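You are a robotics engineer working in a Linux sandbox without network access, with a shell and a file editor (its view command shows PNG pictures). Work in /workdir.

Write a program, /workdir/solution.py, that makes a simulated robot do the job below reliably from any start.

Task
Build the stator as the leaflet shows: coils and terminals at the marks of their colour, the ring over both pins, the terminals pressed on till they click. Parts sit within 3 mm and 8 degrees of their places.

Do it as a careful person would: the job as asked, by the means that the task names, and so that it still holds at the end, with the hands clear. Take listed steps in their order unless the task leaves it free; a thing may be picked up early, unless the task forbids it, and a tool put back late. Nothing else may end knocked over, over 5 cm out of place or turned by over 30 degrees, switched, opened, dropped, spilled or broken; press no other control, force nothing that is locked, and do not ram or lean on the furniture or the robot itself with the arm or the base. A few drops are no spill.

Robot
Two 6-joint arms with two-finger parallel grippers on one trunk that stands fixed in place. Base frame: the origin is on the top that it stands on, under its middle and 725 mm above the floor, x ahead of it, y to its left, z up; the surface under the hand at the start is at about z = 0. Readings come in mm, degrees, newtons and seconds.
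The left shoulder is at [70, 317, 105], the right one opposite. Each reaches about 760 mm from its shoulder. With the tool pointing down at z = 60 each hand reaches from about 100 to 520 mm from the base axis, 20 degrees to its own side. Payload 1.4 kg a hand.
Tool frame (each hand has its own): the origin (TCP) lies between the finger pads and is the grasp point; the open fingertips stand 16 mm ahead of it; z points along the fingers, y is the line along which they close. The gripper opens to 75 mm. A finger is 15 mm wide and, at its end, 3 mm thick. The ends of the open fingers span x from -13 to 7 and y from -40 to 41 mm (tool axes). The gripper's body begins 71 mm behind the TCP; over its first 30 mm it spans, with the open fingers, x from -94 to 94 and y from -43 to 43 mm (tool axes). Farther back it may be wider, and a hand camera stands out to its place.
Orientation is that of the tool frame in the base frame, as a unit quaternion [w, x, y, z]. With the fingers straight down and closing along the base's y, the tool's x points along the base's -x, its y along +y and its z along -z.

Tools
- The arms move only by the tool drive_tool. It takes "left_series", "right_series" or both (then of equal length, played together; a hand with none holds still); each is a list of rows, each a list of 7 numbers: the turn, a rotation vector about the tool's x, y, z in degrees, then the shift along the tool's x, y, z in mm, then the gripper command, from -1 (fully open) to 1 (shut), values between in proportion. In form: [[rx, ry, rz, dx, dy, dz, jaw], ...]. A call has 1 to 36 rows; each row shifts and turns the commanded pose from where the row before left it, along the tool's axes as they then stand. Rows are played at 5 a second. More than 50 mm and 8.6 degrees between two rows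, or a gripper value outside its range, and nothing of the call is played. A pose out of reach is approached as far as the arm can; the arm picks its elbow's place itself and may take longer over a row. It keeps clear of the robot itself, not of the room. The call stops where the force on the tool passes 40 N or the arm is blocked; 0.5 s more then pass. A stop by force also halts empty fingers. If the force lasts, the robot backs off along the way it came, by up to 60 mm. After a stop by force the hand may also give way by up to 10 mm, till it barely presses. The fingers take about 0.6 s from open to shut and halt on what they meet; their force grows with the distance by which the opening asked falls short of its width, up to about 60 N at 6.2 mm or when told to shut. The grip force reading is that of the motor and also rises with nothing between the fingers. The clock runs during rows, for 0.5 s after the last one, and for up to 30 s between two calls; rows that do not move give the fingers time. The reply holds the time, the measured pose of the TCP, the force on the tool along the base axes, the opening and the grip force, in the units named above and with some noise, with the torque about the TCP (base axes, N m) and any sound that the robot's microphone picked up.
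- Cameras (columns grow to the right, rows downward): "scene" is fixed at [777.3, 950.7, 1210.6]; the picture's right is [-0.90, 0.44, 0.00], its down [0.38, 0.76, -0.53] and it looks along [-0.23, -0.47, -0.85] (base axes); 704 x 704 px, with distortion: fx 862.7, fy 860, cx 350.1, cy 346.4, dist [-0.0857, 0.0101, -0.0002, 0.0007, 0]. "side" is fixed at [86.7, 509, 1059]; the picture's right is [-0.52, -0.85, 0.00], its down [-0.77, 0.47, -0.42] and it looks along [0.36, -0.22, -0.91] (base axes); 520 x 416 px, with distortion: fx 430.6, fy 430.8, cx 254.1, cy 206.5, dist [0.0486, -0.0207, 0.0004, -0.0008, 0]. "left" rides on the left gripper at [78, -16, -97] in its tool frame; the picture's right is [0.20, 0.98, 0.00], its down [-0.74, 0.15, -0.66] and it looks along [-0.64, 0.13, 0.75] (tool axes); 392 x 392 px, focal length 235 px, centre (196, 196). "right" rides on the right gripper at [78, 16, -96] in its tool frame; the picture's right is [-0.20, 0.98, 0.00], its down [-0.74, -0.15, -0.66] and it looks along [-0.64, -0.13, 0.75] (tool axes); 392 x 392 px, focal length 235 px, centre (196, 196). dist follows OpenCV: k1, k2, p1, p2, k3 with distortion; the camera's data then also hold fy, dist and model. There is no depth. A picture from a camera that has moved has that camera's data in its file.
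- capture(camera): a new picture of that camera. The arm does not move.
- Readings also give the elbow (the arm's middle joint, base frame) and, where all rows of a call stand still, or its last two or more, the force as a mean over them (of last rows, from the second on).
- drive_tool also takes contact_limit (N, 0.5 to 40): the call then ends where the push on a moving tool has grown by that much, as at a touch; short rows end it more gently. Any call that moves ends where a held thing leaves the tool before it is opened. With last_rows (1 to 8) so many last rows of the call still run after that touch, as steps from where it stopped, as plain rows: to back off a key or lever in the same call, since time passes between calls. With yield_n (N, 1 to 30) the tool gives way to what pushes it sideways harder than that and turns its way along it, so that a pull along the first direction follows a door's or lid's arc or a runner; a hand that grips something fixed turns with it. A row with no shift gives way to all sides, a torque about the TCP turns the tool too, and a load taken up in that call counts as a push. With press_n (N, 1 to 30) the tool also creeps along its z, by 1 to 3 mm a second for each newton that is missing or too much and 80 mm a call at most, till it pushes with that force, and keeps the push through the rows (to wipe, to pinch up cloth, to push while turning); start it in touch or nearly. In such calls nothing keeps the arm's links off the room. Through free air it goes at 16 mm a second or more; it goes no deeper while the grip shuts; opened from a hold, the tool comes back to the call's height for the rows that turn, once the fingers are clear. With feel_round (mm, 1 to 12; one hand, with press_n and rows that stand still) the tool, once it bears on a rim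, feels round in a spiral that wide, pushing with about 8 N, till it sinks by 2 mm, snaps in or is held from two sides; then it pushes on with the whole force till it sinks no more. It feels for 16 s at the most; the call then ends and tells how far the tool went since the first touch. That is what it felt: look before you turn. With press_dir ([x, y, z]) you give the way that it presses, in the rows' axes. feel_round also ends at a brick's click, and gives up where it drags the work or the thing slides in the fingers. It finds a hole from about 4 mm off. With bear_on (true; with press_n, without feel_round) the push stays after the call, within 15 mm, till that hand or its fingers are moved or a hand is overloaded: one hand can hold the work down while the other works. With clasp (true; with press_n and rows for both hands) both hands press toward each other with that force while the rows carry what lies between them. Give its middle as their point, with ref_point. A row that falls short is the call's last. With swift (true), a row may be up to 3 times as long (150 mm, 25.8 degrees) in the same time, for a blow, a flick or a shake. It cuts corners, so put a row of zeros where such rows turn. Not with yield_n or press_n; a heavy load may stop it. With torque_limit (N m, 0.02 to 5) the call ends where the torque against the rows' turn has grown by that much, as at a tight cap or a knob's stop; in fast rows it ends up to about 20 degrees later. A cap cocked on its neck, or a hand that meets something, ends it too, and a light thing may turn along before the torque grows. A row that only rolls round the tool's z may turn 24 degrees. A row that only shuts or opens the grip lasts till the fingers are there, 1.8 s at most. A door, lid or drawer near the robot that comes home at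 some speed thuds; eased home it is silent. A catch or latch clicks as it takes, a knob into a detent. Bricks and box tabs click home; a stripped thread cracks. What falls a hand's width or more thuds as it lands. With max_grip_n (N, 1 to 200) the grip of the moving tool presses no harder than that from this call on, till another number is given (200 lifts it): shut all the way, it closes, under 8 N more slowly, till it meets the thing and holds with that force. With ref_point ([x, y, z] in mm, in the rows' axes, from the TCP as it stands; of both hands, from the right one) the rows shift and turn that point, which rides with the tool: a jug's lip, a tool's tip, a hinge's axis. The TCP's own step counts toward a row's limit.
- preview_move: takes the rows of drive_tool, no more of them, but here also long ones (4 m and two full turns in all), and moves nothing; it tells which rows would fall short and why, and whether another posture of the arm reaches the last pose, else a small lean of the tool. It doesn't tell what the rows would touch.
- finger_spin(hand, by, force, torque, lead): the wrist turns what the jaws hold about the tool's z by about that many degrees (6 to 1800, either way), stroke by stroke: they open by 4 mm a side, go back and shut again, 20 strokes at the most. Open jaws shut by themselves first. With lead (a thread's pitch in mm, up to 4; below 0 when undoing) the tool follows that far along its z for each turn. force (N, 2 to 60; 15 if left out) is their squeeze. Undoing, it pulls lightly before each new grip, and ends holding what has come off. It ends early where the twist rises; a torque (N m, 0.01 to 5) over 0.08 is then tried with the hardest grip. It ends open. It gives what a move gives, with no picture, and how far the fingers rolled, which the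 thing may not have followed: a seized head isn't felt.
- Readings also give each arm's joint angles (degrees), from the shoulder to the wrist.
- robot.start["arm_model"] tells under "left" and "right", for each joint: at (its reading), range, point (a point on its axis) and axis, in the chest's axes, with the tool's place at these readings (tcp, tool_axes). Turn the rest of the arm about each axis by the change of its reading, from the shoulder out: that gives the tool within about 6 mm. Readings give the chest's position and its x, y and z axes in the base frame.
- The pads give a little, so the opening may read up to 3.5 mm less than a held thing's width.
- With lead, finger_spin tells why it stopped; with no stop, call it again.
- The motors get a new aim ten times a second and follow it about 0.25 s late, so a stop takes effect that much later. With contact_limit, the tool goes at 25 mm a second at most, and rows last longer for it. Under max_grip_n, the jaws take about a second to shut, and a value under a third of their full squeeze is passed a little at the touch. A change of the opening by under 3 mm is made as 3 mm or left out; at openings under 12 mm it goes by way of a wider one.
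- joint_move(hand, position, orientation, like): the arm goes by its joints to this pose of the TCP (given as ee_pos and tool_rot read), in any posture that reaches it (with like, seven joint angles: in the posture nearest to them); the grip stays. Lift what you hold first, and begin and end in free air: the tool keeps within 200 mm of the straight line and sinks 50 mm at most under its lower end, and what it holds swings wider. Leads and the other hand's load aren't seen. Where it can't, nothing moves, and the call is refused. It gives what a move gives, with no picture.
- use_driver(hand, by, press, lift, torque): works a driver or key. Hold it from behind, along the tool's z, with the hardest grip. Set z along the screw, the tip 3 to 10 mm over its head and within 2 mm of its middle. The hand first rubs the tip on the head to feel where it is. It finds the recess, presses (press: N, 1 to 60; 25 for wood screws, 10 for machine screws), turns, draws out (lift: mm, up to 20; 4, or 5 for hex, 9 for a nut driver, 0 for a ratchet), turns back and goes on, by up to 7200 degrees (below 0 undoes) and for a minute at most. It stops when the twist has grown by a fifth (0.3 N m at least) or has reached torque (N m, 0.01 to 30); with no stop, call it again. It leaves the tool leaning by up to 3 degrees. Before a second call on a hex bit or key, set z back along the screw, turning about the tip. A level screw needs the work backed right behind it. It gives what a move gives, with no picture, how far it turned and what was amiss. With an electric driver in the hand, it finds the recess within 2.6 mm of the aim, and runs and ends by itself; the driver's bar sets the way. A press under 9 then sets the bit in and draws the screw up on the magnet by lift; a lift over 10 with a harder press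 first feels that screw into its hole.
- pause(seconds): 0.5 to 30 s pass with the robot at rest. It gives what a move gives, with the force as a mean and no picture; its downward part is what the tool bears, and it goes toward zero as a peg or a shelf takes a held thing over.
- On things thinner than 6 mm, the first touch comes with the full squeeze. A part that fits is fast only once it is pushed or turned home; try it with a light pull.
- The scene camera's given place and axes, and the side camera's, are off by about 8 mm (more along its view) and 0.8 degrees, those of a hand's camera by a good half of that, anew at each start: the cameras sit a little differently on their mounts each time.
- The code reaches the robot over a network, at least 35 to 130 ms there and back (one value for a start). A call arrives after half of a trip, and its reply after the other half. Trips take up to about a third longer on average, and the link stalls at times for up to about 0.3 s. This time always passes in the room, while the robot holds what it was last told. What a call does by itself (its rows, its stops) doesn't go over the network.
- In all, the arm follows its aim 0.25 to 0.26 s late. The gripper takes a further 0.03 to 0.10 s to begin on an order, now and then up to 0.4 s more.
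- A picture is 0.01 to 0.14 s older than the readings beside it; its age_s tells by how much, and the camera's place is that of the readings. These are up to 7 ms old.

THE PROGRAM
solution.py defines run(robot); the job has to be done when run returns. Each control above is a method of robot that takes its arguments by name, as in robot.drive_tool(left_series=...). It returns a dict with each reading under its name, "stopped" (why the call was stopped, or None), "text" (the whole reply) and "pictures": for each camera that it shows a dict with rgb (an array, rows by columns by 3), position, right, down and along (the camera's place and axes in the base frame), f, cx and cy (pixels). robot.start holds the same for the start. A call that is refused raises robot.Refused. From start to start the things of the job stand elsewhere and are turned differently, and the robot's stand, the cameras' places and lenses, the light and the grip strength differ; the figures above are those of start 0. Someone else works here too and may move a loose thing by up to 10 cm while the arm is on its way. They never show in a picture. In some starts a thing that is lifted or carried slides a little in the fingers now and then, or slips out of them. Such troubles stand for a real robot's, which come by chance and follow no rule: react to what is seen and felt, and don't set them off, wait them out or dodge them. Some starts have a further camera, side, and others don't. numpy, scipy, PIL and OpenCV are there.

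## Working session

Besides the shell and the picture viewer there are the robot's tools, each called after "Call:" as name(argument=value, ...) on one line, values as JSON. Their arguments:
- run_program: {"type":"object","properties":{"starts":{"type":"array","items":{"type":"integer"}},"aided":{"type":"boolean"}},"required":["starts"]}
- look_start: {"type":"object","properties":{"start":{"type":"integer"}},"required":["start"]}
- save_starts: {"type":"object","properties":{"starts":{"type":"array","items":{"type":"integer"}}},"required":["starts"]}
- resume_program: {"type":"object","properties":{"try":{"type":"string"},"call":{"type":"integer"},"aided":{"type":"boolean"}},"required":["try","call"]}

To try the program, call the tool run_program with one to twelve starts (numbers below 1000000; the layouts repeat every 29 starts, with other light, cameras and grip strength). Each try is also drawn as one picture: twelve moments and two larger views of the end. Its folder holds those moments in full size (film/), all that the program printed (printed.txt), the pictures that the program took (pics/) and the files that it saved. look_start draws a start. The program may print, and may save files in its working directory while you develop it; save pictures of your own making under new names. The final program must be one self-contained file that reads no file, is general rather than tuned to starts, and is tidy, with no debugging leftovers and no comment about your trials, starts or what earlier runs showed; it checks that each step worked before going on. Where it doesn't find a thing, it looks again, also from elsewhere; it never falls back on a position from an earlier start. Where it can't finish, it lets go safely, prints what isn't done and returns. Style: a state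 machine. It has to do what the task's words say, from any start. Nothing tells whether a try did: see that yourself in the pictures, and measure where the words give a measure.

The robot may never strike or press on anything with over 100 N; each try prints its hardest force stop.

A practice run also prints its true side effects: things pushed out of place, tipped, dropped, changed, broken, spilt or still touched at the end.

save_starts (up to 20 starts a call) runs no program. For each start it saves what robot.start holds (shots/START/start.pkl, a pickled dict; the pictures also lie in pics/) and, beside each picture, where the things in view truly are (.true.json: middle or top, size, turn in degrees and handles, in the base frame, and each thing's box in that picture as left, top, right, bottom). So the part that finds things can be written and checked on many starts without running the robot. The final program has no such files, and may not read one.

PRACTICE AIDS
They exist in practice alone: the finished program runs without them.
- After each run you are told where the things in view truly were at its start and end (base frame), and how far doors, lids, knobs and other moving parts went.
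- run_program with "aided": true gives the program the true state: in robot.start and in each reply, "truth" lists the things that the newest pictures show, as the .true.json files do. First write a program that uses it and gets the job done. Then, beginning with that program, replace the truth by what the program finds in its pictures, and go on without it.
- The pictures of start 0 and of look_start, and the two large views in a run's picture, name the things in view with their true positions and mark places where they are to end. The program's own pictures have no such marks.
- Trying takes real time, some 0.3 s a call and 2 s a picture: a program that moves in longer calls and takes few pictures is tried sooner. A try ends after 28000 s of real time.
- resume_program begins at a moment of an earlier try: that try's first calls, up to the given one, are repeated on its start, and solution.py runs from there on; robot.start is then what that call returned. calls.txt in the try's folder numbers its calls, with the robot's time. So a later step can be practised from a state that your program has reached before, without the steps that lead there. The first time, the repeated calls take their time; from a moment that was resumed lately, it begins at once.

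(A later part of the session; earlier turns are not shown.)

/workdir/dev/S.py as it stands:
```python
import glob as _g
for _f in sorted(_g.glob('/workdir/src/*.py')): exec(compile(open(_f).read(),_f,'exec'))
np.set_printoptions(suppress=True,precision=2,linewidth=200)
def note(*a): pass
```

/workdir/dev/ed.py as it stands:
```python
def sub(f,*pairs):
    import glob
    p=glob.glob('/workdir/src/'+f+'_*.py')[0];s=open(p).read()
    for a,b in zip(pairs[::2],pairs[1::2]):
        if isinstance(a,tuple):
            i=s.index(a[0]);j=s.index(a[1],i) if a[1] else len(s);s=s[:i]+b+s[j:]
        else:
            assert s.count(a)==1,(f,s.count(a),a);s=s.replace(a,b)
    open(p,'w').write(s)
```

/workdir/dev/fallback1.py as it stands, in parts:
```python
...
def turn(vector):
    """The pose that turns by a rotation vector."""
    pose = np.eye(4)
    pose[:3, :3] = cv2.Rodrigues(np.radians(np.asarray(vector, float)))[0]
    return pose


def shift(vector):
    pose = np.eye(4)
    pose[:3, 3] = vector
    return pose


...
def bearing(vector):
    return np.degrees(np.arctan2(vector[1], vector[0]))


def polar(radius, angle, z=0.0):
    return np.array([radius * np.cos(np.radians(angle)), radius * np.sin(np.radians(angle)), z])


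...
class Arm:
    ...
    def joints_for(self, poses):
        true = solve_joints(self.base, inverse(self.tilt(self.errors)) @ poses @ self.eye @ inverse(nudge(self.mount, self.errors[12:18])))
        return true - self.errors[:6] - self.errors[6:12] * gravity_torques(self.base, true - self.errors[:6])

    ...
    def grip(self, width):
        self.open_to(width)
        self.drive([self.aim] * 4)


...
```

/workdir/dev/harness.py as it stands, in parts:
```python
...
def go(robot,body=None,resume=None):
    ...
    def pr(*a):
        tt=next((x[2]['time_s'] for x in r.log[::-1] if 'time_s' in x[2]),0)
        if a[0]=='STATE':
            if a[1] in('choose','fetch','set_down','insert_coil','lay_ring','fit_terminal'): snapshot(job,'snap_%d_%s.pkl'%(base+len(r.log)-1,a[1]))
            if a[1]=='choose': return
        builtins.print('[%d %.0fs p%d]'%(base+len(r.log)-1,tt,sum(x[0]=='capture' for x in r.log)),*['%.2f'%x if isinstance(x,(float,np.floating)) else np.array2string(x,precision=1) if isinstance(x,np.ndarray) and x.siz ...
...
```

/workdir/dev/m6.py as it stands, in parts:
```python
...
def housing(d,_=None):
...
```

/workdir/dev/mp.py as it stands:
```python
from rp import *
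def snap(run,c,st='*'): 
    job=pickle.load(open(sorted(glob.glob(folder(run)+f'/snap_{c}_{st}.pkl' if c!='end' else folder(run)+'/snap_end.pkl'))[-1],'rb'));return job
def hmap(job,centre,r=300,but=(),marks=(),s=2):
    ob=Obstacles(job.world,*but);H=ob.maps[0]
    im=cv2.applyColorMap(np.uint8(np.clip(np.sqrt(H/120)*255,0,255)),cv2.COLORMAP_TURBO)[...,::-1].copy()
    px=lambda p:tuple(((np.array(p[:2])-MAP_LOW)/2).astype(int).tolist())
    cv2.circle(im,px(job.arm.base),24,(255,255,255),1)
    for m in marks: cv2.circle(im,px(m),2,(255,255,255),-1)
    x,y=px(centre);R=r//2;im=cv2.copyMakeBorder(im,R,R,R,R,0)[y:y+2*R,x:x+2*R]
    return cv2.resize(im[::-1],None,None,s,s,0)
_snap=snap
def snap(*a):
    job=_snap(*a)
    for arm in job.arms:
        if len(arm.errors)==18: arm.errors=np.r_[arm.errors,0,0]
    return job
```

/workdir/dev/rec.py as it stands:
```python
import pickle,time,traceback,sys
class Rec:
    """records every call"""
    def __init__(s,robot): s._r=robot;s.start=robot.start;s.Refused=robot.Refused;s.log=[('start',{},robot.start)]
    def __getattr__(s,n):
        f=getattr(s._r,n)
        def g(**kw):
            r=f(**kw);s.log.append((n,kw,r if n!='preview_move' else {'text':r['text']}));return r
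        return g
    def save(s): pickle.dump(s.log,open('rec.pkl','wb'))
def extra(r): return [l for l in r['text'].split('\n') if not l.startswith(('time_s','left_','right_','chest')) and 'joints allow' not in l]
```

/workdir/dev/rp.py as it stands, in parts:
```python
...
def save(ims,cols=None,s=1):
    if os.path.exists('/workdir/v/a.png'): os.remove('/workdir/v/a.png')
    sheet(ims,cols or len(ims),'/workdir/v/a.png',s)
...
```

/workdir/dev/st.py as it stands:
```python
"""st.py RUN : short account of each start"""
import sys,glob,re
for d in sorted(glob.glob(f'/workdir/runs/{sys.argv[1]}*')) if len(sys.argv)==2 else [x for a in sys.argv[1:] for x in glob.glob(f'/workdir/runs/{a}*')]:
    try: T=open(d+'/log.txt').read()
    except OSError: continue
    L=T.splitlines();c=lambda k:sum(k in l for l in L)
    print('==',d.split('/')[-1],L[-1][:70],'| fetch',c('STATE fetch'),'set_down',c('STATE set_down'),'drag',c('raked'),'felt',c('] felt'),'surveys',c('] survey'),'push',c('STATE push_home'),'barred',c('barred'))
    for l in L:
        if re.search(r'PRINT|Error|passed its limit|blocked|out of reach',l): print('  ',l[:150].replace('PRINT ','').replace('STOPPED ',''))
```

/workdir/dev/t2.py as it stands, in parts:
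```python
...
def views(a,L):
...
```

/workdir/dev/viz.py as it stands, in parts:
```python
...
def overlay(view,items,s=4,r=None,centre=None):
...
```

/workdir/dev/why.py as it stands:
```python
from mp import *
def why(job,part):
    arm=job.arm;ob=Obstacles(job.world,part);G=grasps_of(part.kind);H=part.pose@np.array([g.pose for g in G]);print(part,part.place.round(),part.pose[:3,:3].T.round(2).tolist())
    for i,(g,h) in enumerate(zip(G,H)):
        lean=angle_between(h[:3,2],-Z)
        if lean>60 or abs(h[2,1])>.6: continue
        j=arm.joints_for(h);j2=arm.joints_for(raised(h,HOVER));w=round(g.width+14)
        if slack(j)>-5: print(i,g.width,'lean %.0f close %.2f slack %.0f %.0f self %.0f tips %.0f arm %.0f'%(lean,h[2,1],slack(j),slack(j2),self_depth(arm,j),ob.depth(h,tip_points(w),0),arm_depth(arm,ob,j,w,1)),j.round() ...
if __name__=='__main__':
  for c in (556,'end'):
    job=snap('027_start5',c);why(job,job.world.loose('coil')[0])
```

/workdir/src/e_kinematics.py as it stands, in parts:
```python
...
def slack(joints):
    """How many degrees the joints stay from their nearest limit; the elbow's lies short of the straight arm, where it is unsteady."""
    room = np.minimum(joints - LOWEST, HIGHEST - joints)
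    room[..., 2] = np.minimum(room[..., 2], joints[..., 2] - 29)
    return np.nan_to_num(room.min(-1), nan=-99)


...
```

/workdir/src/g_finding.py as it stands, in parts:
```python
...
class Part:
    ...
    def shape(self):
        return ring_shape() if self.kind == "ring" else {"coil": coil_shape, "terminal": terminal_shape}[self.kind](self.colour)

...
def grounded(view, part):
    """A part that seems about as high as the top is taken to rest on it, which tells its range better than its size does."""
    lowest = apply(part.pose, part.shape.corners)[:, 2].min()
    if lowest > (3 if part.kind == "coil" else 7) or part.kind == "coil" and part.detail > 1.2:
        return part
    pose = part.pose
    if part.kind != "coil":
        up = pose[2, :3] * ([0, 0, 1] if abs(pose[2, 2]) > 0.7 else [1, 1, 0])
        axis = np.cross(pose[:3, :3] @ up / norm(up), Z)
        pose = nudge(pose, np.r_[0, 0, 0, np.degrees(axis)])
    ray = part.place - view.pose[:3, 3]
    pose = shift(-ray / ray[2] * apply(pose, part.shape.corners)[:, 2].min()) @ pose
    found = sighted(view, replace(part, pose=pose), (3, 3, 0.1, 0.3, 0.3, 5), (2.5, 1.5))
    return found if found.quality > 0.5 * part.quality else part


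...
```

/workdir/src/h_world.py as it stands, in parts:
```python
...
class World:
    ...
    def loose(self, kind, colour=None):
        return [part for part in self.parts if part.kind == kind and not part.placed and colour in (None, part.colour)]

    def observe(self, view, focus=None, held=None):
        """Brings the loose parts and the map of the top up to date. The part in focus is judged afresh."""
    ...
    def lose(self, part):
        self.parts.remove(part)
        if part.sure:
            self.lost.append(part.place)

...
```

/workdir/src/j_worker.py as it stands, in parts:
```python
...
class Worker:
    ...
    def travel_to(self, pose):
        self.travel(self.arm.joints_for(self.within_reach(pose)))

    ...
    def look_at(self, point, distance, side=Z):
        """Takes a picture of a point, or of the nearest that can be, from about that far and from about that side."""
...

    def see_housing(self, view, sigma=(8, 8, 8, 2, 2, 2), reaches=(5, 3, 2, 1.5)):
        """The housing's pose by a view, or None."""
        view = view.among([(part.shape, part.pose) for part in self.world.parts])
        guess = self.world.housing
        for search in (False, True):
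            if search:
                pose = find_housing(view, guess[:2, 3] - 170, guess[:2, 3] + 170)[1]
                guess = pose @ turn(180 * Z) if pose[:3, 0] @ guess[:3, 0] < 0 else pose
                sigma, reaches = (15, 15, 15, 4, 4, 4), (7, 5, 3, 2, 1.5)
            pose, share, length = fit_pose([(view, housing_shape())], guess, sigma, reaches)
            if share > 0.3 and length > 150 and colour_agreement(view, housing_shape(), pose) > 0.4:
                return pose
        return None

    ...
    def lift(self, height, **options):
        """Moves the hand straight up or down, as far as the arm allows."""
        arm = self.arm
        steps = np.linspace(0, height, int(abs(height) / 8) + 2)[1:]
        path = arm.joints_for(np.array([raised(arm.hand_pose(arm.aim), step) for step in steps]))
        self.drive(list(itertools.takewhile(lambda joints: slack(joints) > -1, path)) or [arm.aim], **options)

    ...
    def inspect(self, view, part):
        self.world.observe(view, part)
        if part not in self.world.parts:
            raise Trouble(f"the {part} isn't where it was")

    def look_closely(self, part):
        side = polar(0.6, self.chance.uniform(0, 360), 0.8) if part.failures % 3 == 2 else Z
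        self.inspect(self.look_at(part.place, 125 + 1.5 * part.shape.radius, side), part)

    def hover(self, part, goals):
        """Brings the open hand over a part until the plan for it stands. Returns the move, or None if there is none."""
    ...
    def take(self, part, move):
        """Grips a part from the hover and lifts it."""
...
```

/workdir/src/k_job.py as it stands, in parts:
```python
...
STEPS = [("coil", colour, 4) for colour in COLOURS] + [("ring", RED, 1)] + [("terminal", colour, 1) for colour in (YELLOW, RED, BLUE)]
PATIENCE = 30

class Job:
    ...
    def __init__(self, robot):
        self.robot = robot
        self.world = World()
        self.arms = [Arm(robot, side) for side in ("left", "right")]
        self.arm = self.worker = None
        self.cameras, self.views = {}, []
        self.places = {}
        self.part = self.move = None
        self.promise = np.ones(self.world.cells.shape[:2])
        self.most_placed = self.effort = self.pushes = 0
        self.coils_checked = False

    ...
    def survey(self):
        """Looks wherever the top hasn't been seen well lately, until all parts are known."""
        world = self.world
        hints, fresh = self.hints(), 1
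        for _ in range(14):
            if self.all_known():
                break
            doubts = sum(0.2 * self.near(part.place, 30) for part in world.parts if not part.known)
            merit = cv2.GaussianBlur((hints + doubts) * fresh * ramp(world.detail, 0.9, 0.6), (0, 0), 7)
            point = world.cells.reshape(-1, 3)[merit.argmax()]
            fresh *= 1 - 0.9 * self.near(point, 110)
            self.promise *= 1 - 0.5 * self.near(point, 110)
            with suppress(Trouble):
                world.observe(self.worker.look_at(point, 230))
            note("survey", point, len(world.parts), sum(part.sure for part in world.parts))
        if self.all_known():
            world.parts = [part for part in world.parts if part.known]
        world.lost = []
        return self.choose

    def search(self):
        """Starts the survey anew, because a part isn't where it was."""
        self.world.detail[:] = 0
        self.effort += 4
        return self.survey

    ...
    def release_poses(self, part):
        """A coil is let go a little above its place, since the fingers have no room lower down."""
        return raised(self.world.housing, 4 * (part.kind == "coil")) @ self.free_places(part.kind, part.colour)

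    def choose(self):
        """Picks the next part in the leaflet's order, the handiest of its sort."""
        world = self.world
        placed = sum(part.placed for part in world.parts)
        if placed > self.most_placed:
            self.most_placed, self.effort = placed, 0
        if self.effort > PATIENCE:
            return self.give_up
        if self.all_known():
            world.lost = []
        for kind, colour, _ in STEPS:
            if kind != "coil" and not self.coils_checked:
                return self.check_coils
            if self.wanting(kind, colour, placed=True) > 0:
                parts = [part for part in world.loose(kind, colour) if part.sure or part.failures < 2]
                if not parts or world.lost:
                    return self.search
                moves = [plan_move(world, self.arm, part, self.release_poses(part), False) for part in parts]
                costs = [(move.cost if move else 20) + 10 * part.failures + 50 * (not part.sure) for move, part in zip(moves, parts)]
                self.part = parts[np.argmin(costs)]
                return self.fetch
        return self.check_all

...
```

```bash
cd /workdir/dev && python3 - <<'E'
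from ed import sub
sub('g','''    if lowest > (3 if part.kind == "coil" else 7) or part.kind == "coil" and part.detail > 1.2:''',
'''    if lowest > (7 if part.kind != "coil" else 3 if part.detail < 1.2 else -2):''')
sub('j','''        side = polar(0.6, self.chance.uniform(0, 360), 0.8) if part.failures % 3 == 2 else Z
        self.inspect(self.look_at(part.place, 125 + 1.5 * part.shape.radius, side), part)
''','''        self.inspect(self.look_at(part.place, 125 + 1.5 * part.shape.radius, self.some_side(part.failures)), part)
''','''    def see_housing(''','''    def some_side(self, attempt):
        """The side from which to look: from above, but every other time aslant, since a face may glare or be hidden."""
        return polar(0.5, self.chance.uniform(0, 360), 0.87) if attempt % 2 else Z

    def see_housing(''')
sub('k','PATIENCE = 30','PATIENCE = 60','self.most_placed = self.effort = self.pushes = 0','self.most_placed = self.effort = self.searches = self.pushes = 0',
'world.observe(self.worker.look_at(point, 230))','world.observe(self.worker.look_at(point, 230, self.worker.some_side(self.searches // 2)))',
'''        self.world.detail[:] = 0
        self.effort += 4
''','''        self.world.parts = [part for part in self.world.parts if part.sure or part.failures < 2]
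        self.world.detail[:] = 0
        self.effort, self.searches = self.effort + 4, self.searches + 1
''','self.most_placed, self.effort = placed, 0','self.most_placed, self.effort, self.searches = placed, 0, 0')
E
cat > torture.py <<'E'
import sys;sys.path.insert(0,'/workdir/dev')
from harness import *
def body(job,pr):
    state=job.fold_arms
    while state!=job.choose: state=state()
    w,arm,world,robot=job.worker,job.arm,job.world,job.robot;rng=np.random.default_rng(int(world.housing[0,3]*100))
    coils=sorted(world.loose('coil'),key=lambda p:abs(norm(p.place-arm.base)-330)+rng.uniform(0,100))[:4]
    for part in coils+sorted(world.loose('terminal'),key=lambda p:abs(norm(p.place-arm.base)-330))[:1]:
        try:
            job.part=part;w.look_closely(part)
            move=w.hover(part,job.release_poses(part))
            if move is None: continue
            w.take(part,move)
            for k in range(300):
                guess=part.place+(world.housing[:3,3]-part.place)*rng.uniform(0,0.9);guess[2]=0
                hand=shift(guess+rng.uniform(125,150)*Z)@turn(rng.normal(0,15,3)*[1,1,0])@turn((bearing(guess-arm.base)+rng.uniform(-80,80))*Z)@FLIP
                if slack(arm.joints_for(hand))>5: break
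            w.travel_to(hand);w.held=None;arm.grip(70);part.pose=shift(guess);world.lose(part);pr('dropped',part,guess)
        except Trouble as e:
            pr('trouble',e)
            if w.held: w.held=None;arm.grip(70)
            with suppress(Trouble): w.lift(45)
    job.run(job.search)
def run(robot): go(robot,body)
E
cp torture.py ../solution.py
```

```text
(no output)
```

Call:
run_program(starts=[43,46,55,57], aided=true)

```text
start 43: the program ran to its end; ended at 1369 s after 984 calls; force stops 0; side effects: none; picture: runs/031_start43/film.png
truly, at the start (base frame, mm): red coil middle [516.0, 390.0, 31.0], turned -135.0 degrees; red coil middle [356.0, 20.0, 26.0], turned 10.0 degrees; yellow coil middle [466.0, 341.0, 31.0], turned -135.0 degrees; yellow coil middle [182.0, 133.0, 31.0], turned -135.0 degrees; blue coil middle [481.0, 425.0, 31.0], turned -135.0 degrees; blue coil middle [203.0, 12.0, 31.0], turned -135.0 degrees; red coil middle [133.0, 83.0, 31.0], turned -135.0 degrees; red coil middle [431.0, 376.0, 31.0], turned -135.0 degrees; yellow coil middle [168.0, 48.0, 31.0], turned -135.0 degrees; yellow coil middle [616.0, 417.0, 26.0], turned -65.0 degrees; blue coil middle [217.0, 97.0, 31.0], turned -135.0 degrees; blue coil middle [545.0, 289.0, 27.0], turned 120.0 degrees; connection ring middle [742.0, 509.0, 13.0], turned -170.0 degrees; red terminal middle [-50.0, 193.0, 8.0], turned 133.0 degrees; yellow terminal middle [57.0, 86.0, 14.0], turned -128.0 degrees; blue terminal middle [276.0, -49.0, 8.0], turned -34.0 degrees
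truly, at the end (base frame, mm): red coil middle [354.0, 147.0, 46.0], turned -105.0 degrees; red coil middle [381.0, 249.0, 46.0], turned 74.0 degrees; yellow coil middle [381.0, 147.0, 46.0], turned -73.0 degrees; yellow coil middle [404.0, 161.0, 46.0], turned -45.0 degrees; blue coil middle [317.0, 212.0, 46.0], turned 166.0 degrees; blue coil middle [295.0, 91.0, 18.0], turned 51.0 degrees; red coil middle [331.0, 161.0, 46.0], turned -135.0 degrees; red coil middle [405.0, 236.0, 46.0], turned 44.0 degrees; yellow coil middle [330.0, 235.0, 46.0], turned 135.0 degrees; yellow coil middle [354.0, 249.0, 46.0], turned 105.0 degrees; blue coil middle [317.0, 184.0, 46.0], turned -165.0 degrees; blue coil middle [419.0, 184.0, 46.0], turned -15.0 degrees; connection ring middle [742.0, 509.0, 13.0], turned -170.0 degrees; red terminal middle [-50.0, 193.0, 8.0], turned 133.0 degrees; yellow terminal middle [57.0, 86.0, 14.0], turned -128.0 degrees; blue terminal middle [303.0, 17.0, 8.0], turned 162.0 degrees

start 46: the program ran to its end; ended at 698 s after 517 calls; force stops 0; side effects: none; picture: runs/031_start46/film.png
truly, at the start (base frame, mm): red coil middle [285.0, -58.0, 31.0], turned -90.0 degrees; red coil middle [338.0, -489.0, 31.0], turned -91.0 degrees; yellow coil middle [285.0, -128.0, 31.0], turned -90.0 degrees; yellow coil middle [228.0, -437.0, 23.0], turned -91.0 degrees; blue coil middle [235.0, -58.0, 31.0], turned -90.0 degrees; blue coil middle [337.0, -559.0, 31.0], turned -91.0 degrees; red coil middle [49.0, -504.0, 26.0], turned 138.0 degrees; red coil middle [159.0, -246.0, 26.0], turned 60.0 degrees; yellow coil middle [246.0, -635.0, 18.0], turned -145.0 degrees; yellow coil middle [410.0, -80.0, 26.0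], turned 50.0 degrees; blue coil middle [278.0, -436.0, 23.0], turned -88.0 degrees; blue coil middle [423.0, -149.0, 26.0], turned 96.0 degrees; connection ring middle [234.0, 99.0, 13.0], turned -143.0 degrees; red terminal middle [313.0, -714.0, 8.0], turned 38.0 degrees; yellow terminal middle [147.0, -643.0, 8.0], turned 67.0 degrees; blue terminal middle [443.0, -613.0, 8.0], turned 25.0 degrees
truly, at the end (base frame, mm): red coil middle [346.0, -346.0, 46.0], turned -59.0 degrees; red coil middle [305.0, -440.0, 22.0], turned -14.0 degrees; yellow coil middle [284.0, -128.0, 31.0], turned -90.0 degrees; yellow coil middle [228.0, -437.0, 23.0], turned -92.0 degrees; blue coil middle [235.0, -58.0, 31.0], turned -90.0 degrees; blue coil middle [337.0, -559.0, 31.0], turned -91.0 degrees; red coil middle [320.0, -352.0, 46.0], turned -90.0 degrees; red coil middle [293.0, -255.0, 46.0], turned 120.0 degrees; yellow coil middle [352.0, -624.0, 13.0], turned 96.0 degrees; yellow coil middle [410.0, -80.0, 26.0], turned 50.0 degrees; blue coil middle [268.0, -437.0, 24.0], turned -98.0 degrees; blue coil middle [461.0, -106.0, 13.0], turned 125.0 degrees; connection ring middle [234.0, 99.0, 13.0], turned -143.0 degrees; red terminal middle [313.0, -714.0, 8.0], turned 38.0 degrees; yellow terminal middle [233.0, -552.0, 15.0], turned -155.0 degrees; blue terminal middle [443.0, -613.0, 8.0], turned 25.0 degrees

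start 55: the program ran to its end; ended at 1150 s after 790 calls; force stops 0; side effects: sg yellow on the floor; picture: runs/031_start55/film.png
truly, at the start (base frame, mm): red coil middle [496.0, 402.0, 31.0], turned -133.0 degrees; red coil middle [321.0, 60.0, 27.0], turned 151.0 degrees; yellow coil middle [448.0, 351.0, 31.0], turned -133.0 degrees; yellow coil middle [196.0, 131.0, 31.0], turned -135.0 degrees; blue coil middle [459.0, 436.0, 31.0], turned -133.0 degrees; blue coil middle [281.0, -30.0, 26.0], turned 174.0 degrees; red coil middle [146.0, 82.0, 31.0], turned -135.0 degrees; red coil middle [381.0, 422.0, 26.0], turned 42.0 degrees; yellow coil middle [182.0, 46.0, 31.0], turned -135.0 degrees; yellow coil middle [586.0, 301.0, 26.0], turned 50.0 degrees; blue coil middle [231.0, 96.0, 31.0], turned -135.0 degrees; blue coil middle [584.0, 213.0, 26.0], turned 173.0 degrees; connection ring middle [586.0, 575.0, 13.0], turned 76.0 degrees; red terminal middle [107.0, 184.0, 8.0], turned -113.0 degrees; yellow terminal middle [80.0, -1.0, 8.0], turned -66.0 degrees; blue terminal middle [200.0, -134.0, 8.0], turned -2.0 degrees
truly, at the end (base frame, mm): red coil middle [354.0, 147.0, 46.0], turned -105.0 degrees; red coil middle [381.0, 249.0, 46.0], turned 75.0 degrees; yellow coil middle [355.0, 248.0, 46.0], turned 106.0 degrees; yellow coil middle [404.0, 160.0, 46.0], turned -44.0 degrees; blue coil middle [459.0, 436.0, 31.0], turned -133.0 degrees; blue coil middle [281.0, -30.0, 26.0], turned 174.0 degrees; red coil middle [330.0, 161.0, 46.0], turned -136.0 degrees; red coil middle [405.0, 235.0, 46.0], turned 45.0 degrees; yellow coil middle [189.0, 55.0, 32.0], turned 76.0 degrees; yellow coil middle [331.0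, 235.0, 46.0], turned 136.0 degrees; blue coil middle [294.0, 119.0, 29.0], turned -135.0 degrees; blue coil middle [584.0, 213.0, 26.0], turned 173.0 degrees; connection ring middle [586.0, 575.0, 13.0], turned 76.0 degrees; red terminal middle [107.0, 184.0, 8.0], turned -113.0 degrees; blue terminal middle [200.0, -134.0, 8.0], turned -2.0 degrees; cable gland middle [152.0, -443.0, 19.0], turned -162.0 degrees

start 57: the program ran to its end; ended at 1561 s after 1176 calls; force stops 0; side effects: none; picture: runs/031_start57/film.png
truly, at the start (base frame, mm): red coil middle [171.0, -51.0, 31.0], turned -45.0 degrees; red coil middle [575.0, -223.0, 31.0], turned -21.0 degrees; yellow coil middle [221.0, -101.0, 31.0], turned -45.0 degrees; yellow coil middle [267.0, -314.0, 26.0], turned 90.0 degrees; blue coil middle [136.0, -87.0, 31.0], turned -45.0 degrees; blue coil middle [640.0, -247.0, 31.0], turned -21.0 degrees; red coil middle [272.0, -412.0, 26.0], turned 78.0 degrees; red coil middle [131.0, -198.0, 26.0], turned -5.0 degrees; yellow coil middle [623.0, -294.0, 31.0], turned -21.0 degrees; yellow coil middle [276.0, 94.0, 26.0], turned 100.0 degrees; blue coil middle [557.0, -270.0, 31.0], turned -21.0 degrees; blue coil middle [410.0, -4.0, 26.0], turned -105.0 degrees; connection ring middle [100.0, 126.0, 13.0], turned -65.0 degrees; red terminal middle [435.0, -549.0, 8.0], turned 140.0 degrees; yellow terminal middle [391.0, -495.0, 8.0], turned 155.0 degrees; blue terminal middle [723.0, -367.0, 8.0], turned -161.0 degrees
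truly, at the end (base frame, mm): red coil middle [405.0, -235.0, 46.0], turned -46.0 degrees; red coil middle [419.0, -212.0, 46.0], turned -15.0 degrees; yellow coil middle [418.0, -185.0, 46.0], turned 15.0 degrees; yellow coil middle [317.0, -211.0, 46.0], turned -164.0 degrees; blue coil middle [354.0, -249.0, 46.0], turned -105.0 degrees; blue coil middle [354.0, -147.0, 46.0], turned 105.0 degrees; red coil middle [317.0, -184.0, 46.0], turned 165.0 degrees; red coil middle [331.0, -161.0, 46.0], turned 134.0 degrees; yellow coil middle [330.0, -235.0, 46.0], turned -135.0 degrees; yellow coil middle [405.0, -161.0, 46.0], turned 45.0 degrees; blue coil middle [381.0, -148.0, 46.0], turned 75.0 degrees; blue coil middle [381.0, -249.0, 46.0], turned -74.0 degrees; connection ring middle [363.0, -193.0, 84.0], turned -45.0 degrees; red terminal middle [317.0, -202.0, 99.0], turned -74.0 degrees; yellow terminal middle [332.0, -234.0, 99.0], turned 154.0 degrees; blue terminal middle [363.0, -249.0, 99.0], turned -115.0 degrees
```

```bash
cd /workdir; python3 dev/st.py 031 | awk '{k=$0; sub(/^ *\[[^]]*\] /,"",k); if(k==p){n++} else {if(n)print "      (+"n")"; n=0; print; p=k}} END{if(n)print "      (+"n")"}' | cut -c1-140; grep -h dropped runs/031*/log.txt | head -0
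```

```text
== 031_start43 [984 1369s p181] end real 1077 cpu 301 | fetch 57 set_down 9 drag 9 felt 1 surveys 9 push 0 barred 0
   [412 621s p80] Trouble: the yellow coil has slipped out.
   [521 755s p98] Trouble: there is no way to take the yellow coil.
   [552 796s p102] Trouble: the yellow coil isn't where it was.
   [600 872s p110] Trouble: the yellow coil has slipped out.
   [763 1072s p139] Trouble: there is no way to take the blue coil.
      (+23)
   [945 1317s p174] Trouble: the blue coil isn't where it was.
   [950 1328s p175] Trouble: there is no way to take the blue coil.
      (+6)
   [982 1366s p181] Not done: 1 x blue coil not in place.
   [982 1366s p181] Not done: 1 x ring not in place.
   [982 1366s p181] Not done: 1 x yellow terminal not in place.
   [982 1366s p181] Not done: 1 x red terminal not in place.
   [982 1366s p181] Not done: 1 x blue terminal not in place.
== 031_start46 [517 698s p103] end real 598 cpu 209 | fetch 38 set_down 3 drag 2 felt 0 surveys 9 push 0 barred 0
   [363 510s p73] Trouble: there is no way to take the red coil.
      (+30)
   [515 696s p103] Not done: 1 x red coil not in place.
   [515 696s p103] Not done: 4 x yellow coil not in place.
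   [515 696s p103] Not done: 4 x blue coil not in place.
   [515 696s p103] Not done: 1 x ring not in place.
   [515 696s p103] Not done: 1 x yellow terminal not in place.
   [515 696s p103] Not done: 1 x red terminal not in place.
   [515 696s p103] Not done: 1 x blue terminal not in place.
== 031_start55 [790 1150s p162] end real 974 cpu 352 | fetch 46 set_down 7 drag 0 felt 0 surveys 31 push 0 barred 0
   [344 504s p74] Trouble: the red coil has slipped out.
   [558 784s p117] Trouble: there is no way to take the yellow coil.
      (+31)
   [788 1147s p162] Not done: 1 x yellow coil not in place.
   [788 1147s p162] Not done: 4 x blue coil not in place.
   [788 1147s p162] Not done: 1 x ring not in place.
   [788 1147s p162] Not done: 1 x yellow terminal not in place.
   [788 1147s p162] Not done: 1 x red terminal not in place.
   [788 1147s p162] Not done: 1 x blue terminal not in place.
== 031_start57 [1176 1561s p202] end real 1238 cpu 314 | fetch 36 set_down 16 drag 9 felt 0 surveys 7 push 0 barred 0
   [1051 1406s p183] Trouble: the blue terminal isn't gripped.
```

```bash
cd /workdir/dev && cat > x.py <<'E'
from why import *
ims=[]
for run,p in (('031_start43',139),('031_start46',73),('031_start55',117)):
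    job=snap(run,'end');part=job.part;V=views(job.arm,rec(run));why(job,part)
    for k in (p,p+1): ims.append(np.array(overlay(V[k],[(part.shape,part.pose)],1)))
    ims.append(cv2.resize(hmap(job,part.place,130,marks=[part.place],s=3),(392,392)))
save(ims,3)
E
python3 x.py
```

```text
blue coil [299.  93.  18.] [[-0.01, -0.01, -1.0], [0.71, -0.7, -0.0], [-0.7, -0.71, 0.01]]
26 28.8 lean 49 close -0.00 slack 19 13 self -131 tips 5 arm 30 [-72.  38. 101.  69.  41. -52.]
27 28.8 lean 49 close 0.00 slack 1 1 self -156 tips 5 arm -1 [-63.  25. 105.  71.  45. 117.]
28 28.8 lean 59 close -0.00 slack 11 6 self -110 tips 11 arm 48 [-74.  46.  96.  77.  48. -43.]
72 32.6 lean 46 close -0.00 slack 1 1 self -163 tips 11 arm 63 [ -25.   26.  104.   71.  -43. -117.]
73 32.6 lean 46 close 0.00 slack 19 13 self -164 tips 11 arm 88 [-16.  39.  99.  69. -40.  52.]
74 32.6 lean 31 close -0.00 slack 14 14 self -171 tips 11 arm 29 [ -32.   19.  109.   62.  -31. -104.]
75 32.6 lean 31 close 0.00 slack 27 20 self -177 tips 11 arm 65 [-20.  29. 105.  61. -29.  62.]
76 32.6 lean 16 close -0.00 slack 24 24 self -166 tips 10 arm -3 [-40.  15. 111.  56. -17. -94.]
77 32.6 lean 16 close 0.00 slack 31 25 self -176 tips 10 arm 43 [-26.  21. 109.  57. -16.  71.]
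78 32.6 lean 1 close -0.00 slack 33 27 self -162 tips 8 arm -11 [-49.  15. 112.  54.  -2. -85.]
79 32.6 lean 1 close 0.00 slack 34 27 self -170 tips 8 arm 8 [-33.  16. 111.  54.  -2.  79.]
80 32.6 lean 14 close -0.00 slack 34 27 self -159 tips 9 arm -7 [-57.  18. 112.  54.  13. -77.]
81 32.6 lean 14 close 0.00 slack 31 27 self -164 tips 9 arm -13 [-42.  14. 112.  54.  13.  87.]
82 32.6 lean 29 close -0.00 slack 31 25 self -158 tips 10 arm 2 [-63.  25. 110.  57.  26. -69.]
83 32.6 lean 29 close 0.00 slack 21 22 self -160 tips 10 arm -9 [-50.  16. 112.  57.  28.  97.]
84 32.6 lean 44 close -0.00 slack 26 20 self -146 tips 11 arm 26 [-68.  34. 106.  62.  39. -59.]
85 32.6 lean 44 close 0.00 slack 10 10 self -157 tips 11 arm 1 [-58.  21. 109.  63.  42. 108.]
red coil [ 294. -442.   22.] [[0.91, -0.23, 0.35], [-0.23, 0.42, 0.88], [-0.35, -0.88, 0.33]]
0 18.6 lean 22 close 0.35 slack 46 42 self -128 tips 29 arm 14 [-55.   1. 129.  38.  20. -50.]
1 18.6 lean 22 close -0.35 slack 5 5 self -112 tips 30 arm 17 [-38. -14. 139.  37.  16. 113.]
2 18.6 lean 28 close 0.35 slack 43 35 self -131 tips 31 arm 15 [-59.   9. 123.  45.  27. -43.]
3 18.6 lean 28 close -0.35 slack -4 -4 self -114 tips 29 arm 16 [-46.  -8. 134.  45.  27. 122.]
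4 18.6 lean 35 close 0.35 slack 35 27 self -133 tips 30 arm 26 [-61.  18. 116.  53.  33. -36.]
6 18.6 lean 44 close 0.35 slack 25 19 self -119 tips 30 arm 45 [-63.  28. 108.  63.  38. -28.]
8 18.6 lean 52 close 0.35 slack 15 9 self -103 tips 29 arm 62 [-64.  38. 101.  73.  41. -19.]
46 35 lean 54 close 0.35 slack 16 16 self -117 tips 43 arm 49 [  -7.   -7.  143.   30.  -53. -102.]
47 35 lean 54 close -0.35 slack 34 34 self -99 tips 51 arm 92 [  5.  15. 138.  29. -54.  58.]
48 35 lean 40 close 0.35 slack 30 32 self -125 tips 43 arm 32 [-19. -16. 145.  25. -35. -86.]
49 35 lean 40 close -0.35 slack 32 36 self -122 tips 47 arm 53 [ -0.   0. 143.  24. -40.  72.]
50 35 lean 29 close 0.35 slack 32 38 self -130 tips 42 arm 28 [-31. -16. 143.  26. -15. -74.]
51 35 lean 29 close -0.35 slack 30 34 self -124 tips 45 arm 33 [ -9. -11. 145.  24. -23.  84.]
52 35 lean 21 close 0.35 slack 37 43 self -129 tips 41 arm 27 [-43. -11. 138.  29.   4. -64.]
53 35 lean 21 close -0.35 slack 23 23 self -118 tips 44 arm 29 [-21. -16. 144.  28.  -4.  95.]
54 35 lean 22 close 0.35 slack 44 44 self -130 tips 41 arm 28 [-51.  -0. 131.  36.  19. -54.]
55 35 lean 22 close -0.35 slack 10 10 self -116 tips 42 arm 27 [-34. -14. 140.  35.  15. 108.]
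56 35 lean 31 close 0.35 slack 42 35 self -133 tips 42 arm 27 [-57.  12. 122.  46.  31. -43.]
57 35 lean 31 close -0.35 slack -5 -5 self -118 tips 42 arm 29 [-45.  -6. 133.  45.  31. 123.]
yellow coil [200.  51.  32.] [[0.23, 0.88, -0.41], [0.92, -0.34, -0.21], [-0.33, -0.33, -0.89]]
68 35 lean 51 close -0.41 slack 16 22 self -81 tips 1 arm -11 [-70. -27. 159.   5.  27.  58.]
69 35 lean 51 close 0.41 slack 10 15 self -47 tips 3 arm 15 [ -92.  -11.  165.   -5.   41. -103.]
70 35 lean 39 close -0.41 slack 24 30 self -82 tips 1 arm -15 [-58. -22. 151.  16.   8.  51.]
71 35 lean 39 close 0.41 slack 8 7 self -44 tips 1 arm -4 [ -81.  -22.  161.   11.   21. -110.]
72 32.6 lean 23 close -0.21 slack 5 -1 self -106 tips -1 arm -14 [-69.  33.  90.  83.   6. -41.]
100 18.6 lean 39 close -0.41 slack 29 36 self -91 tips -28 arm -44 [-56. -24. 146.  23.   6.  49.]
101 18.6 lean 39 close 0.41 slack 5 5 self -48 tips -28 arm -33 [ -78.  -28.  157.   19.   19. -113.]
102 18.6 lean 29 close -0.41 slack 40 46 self -110 tips -29 arm -47 [-47. -13. 135.  34.  -9.  41.]
103 18.6 lean 29 close 0.41 slack -5 -5 self -56 tips -29 arm -41 [ -65.  -26.  149.   32.   -1. -123.]
104 18.6 lean 24 close -0.41 slack 41 33 self -122 tips -30 arm -49 [-42.  -0. 123.  47. -19.  33.]
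106 18.6 lean 28 close -0.41 slack 26 19 self -114 tips -29 arm -34 [-40.  14. 110.  62. -26.  24.]
108 18.6 lean 37 close -0.41 slack 10 3 self -94 tips -28 arm -14 [-39.  29.  96.  78. -30.  14.]
```

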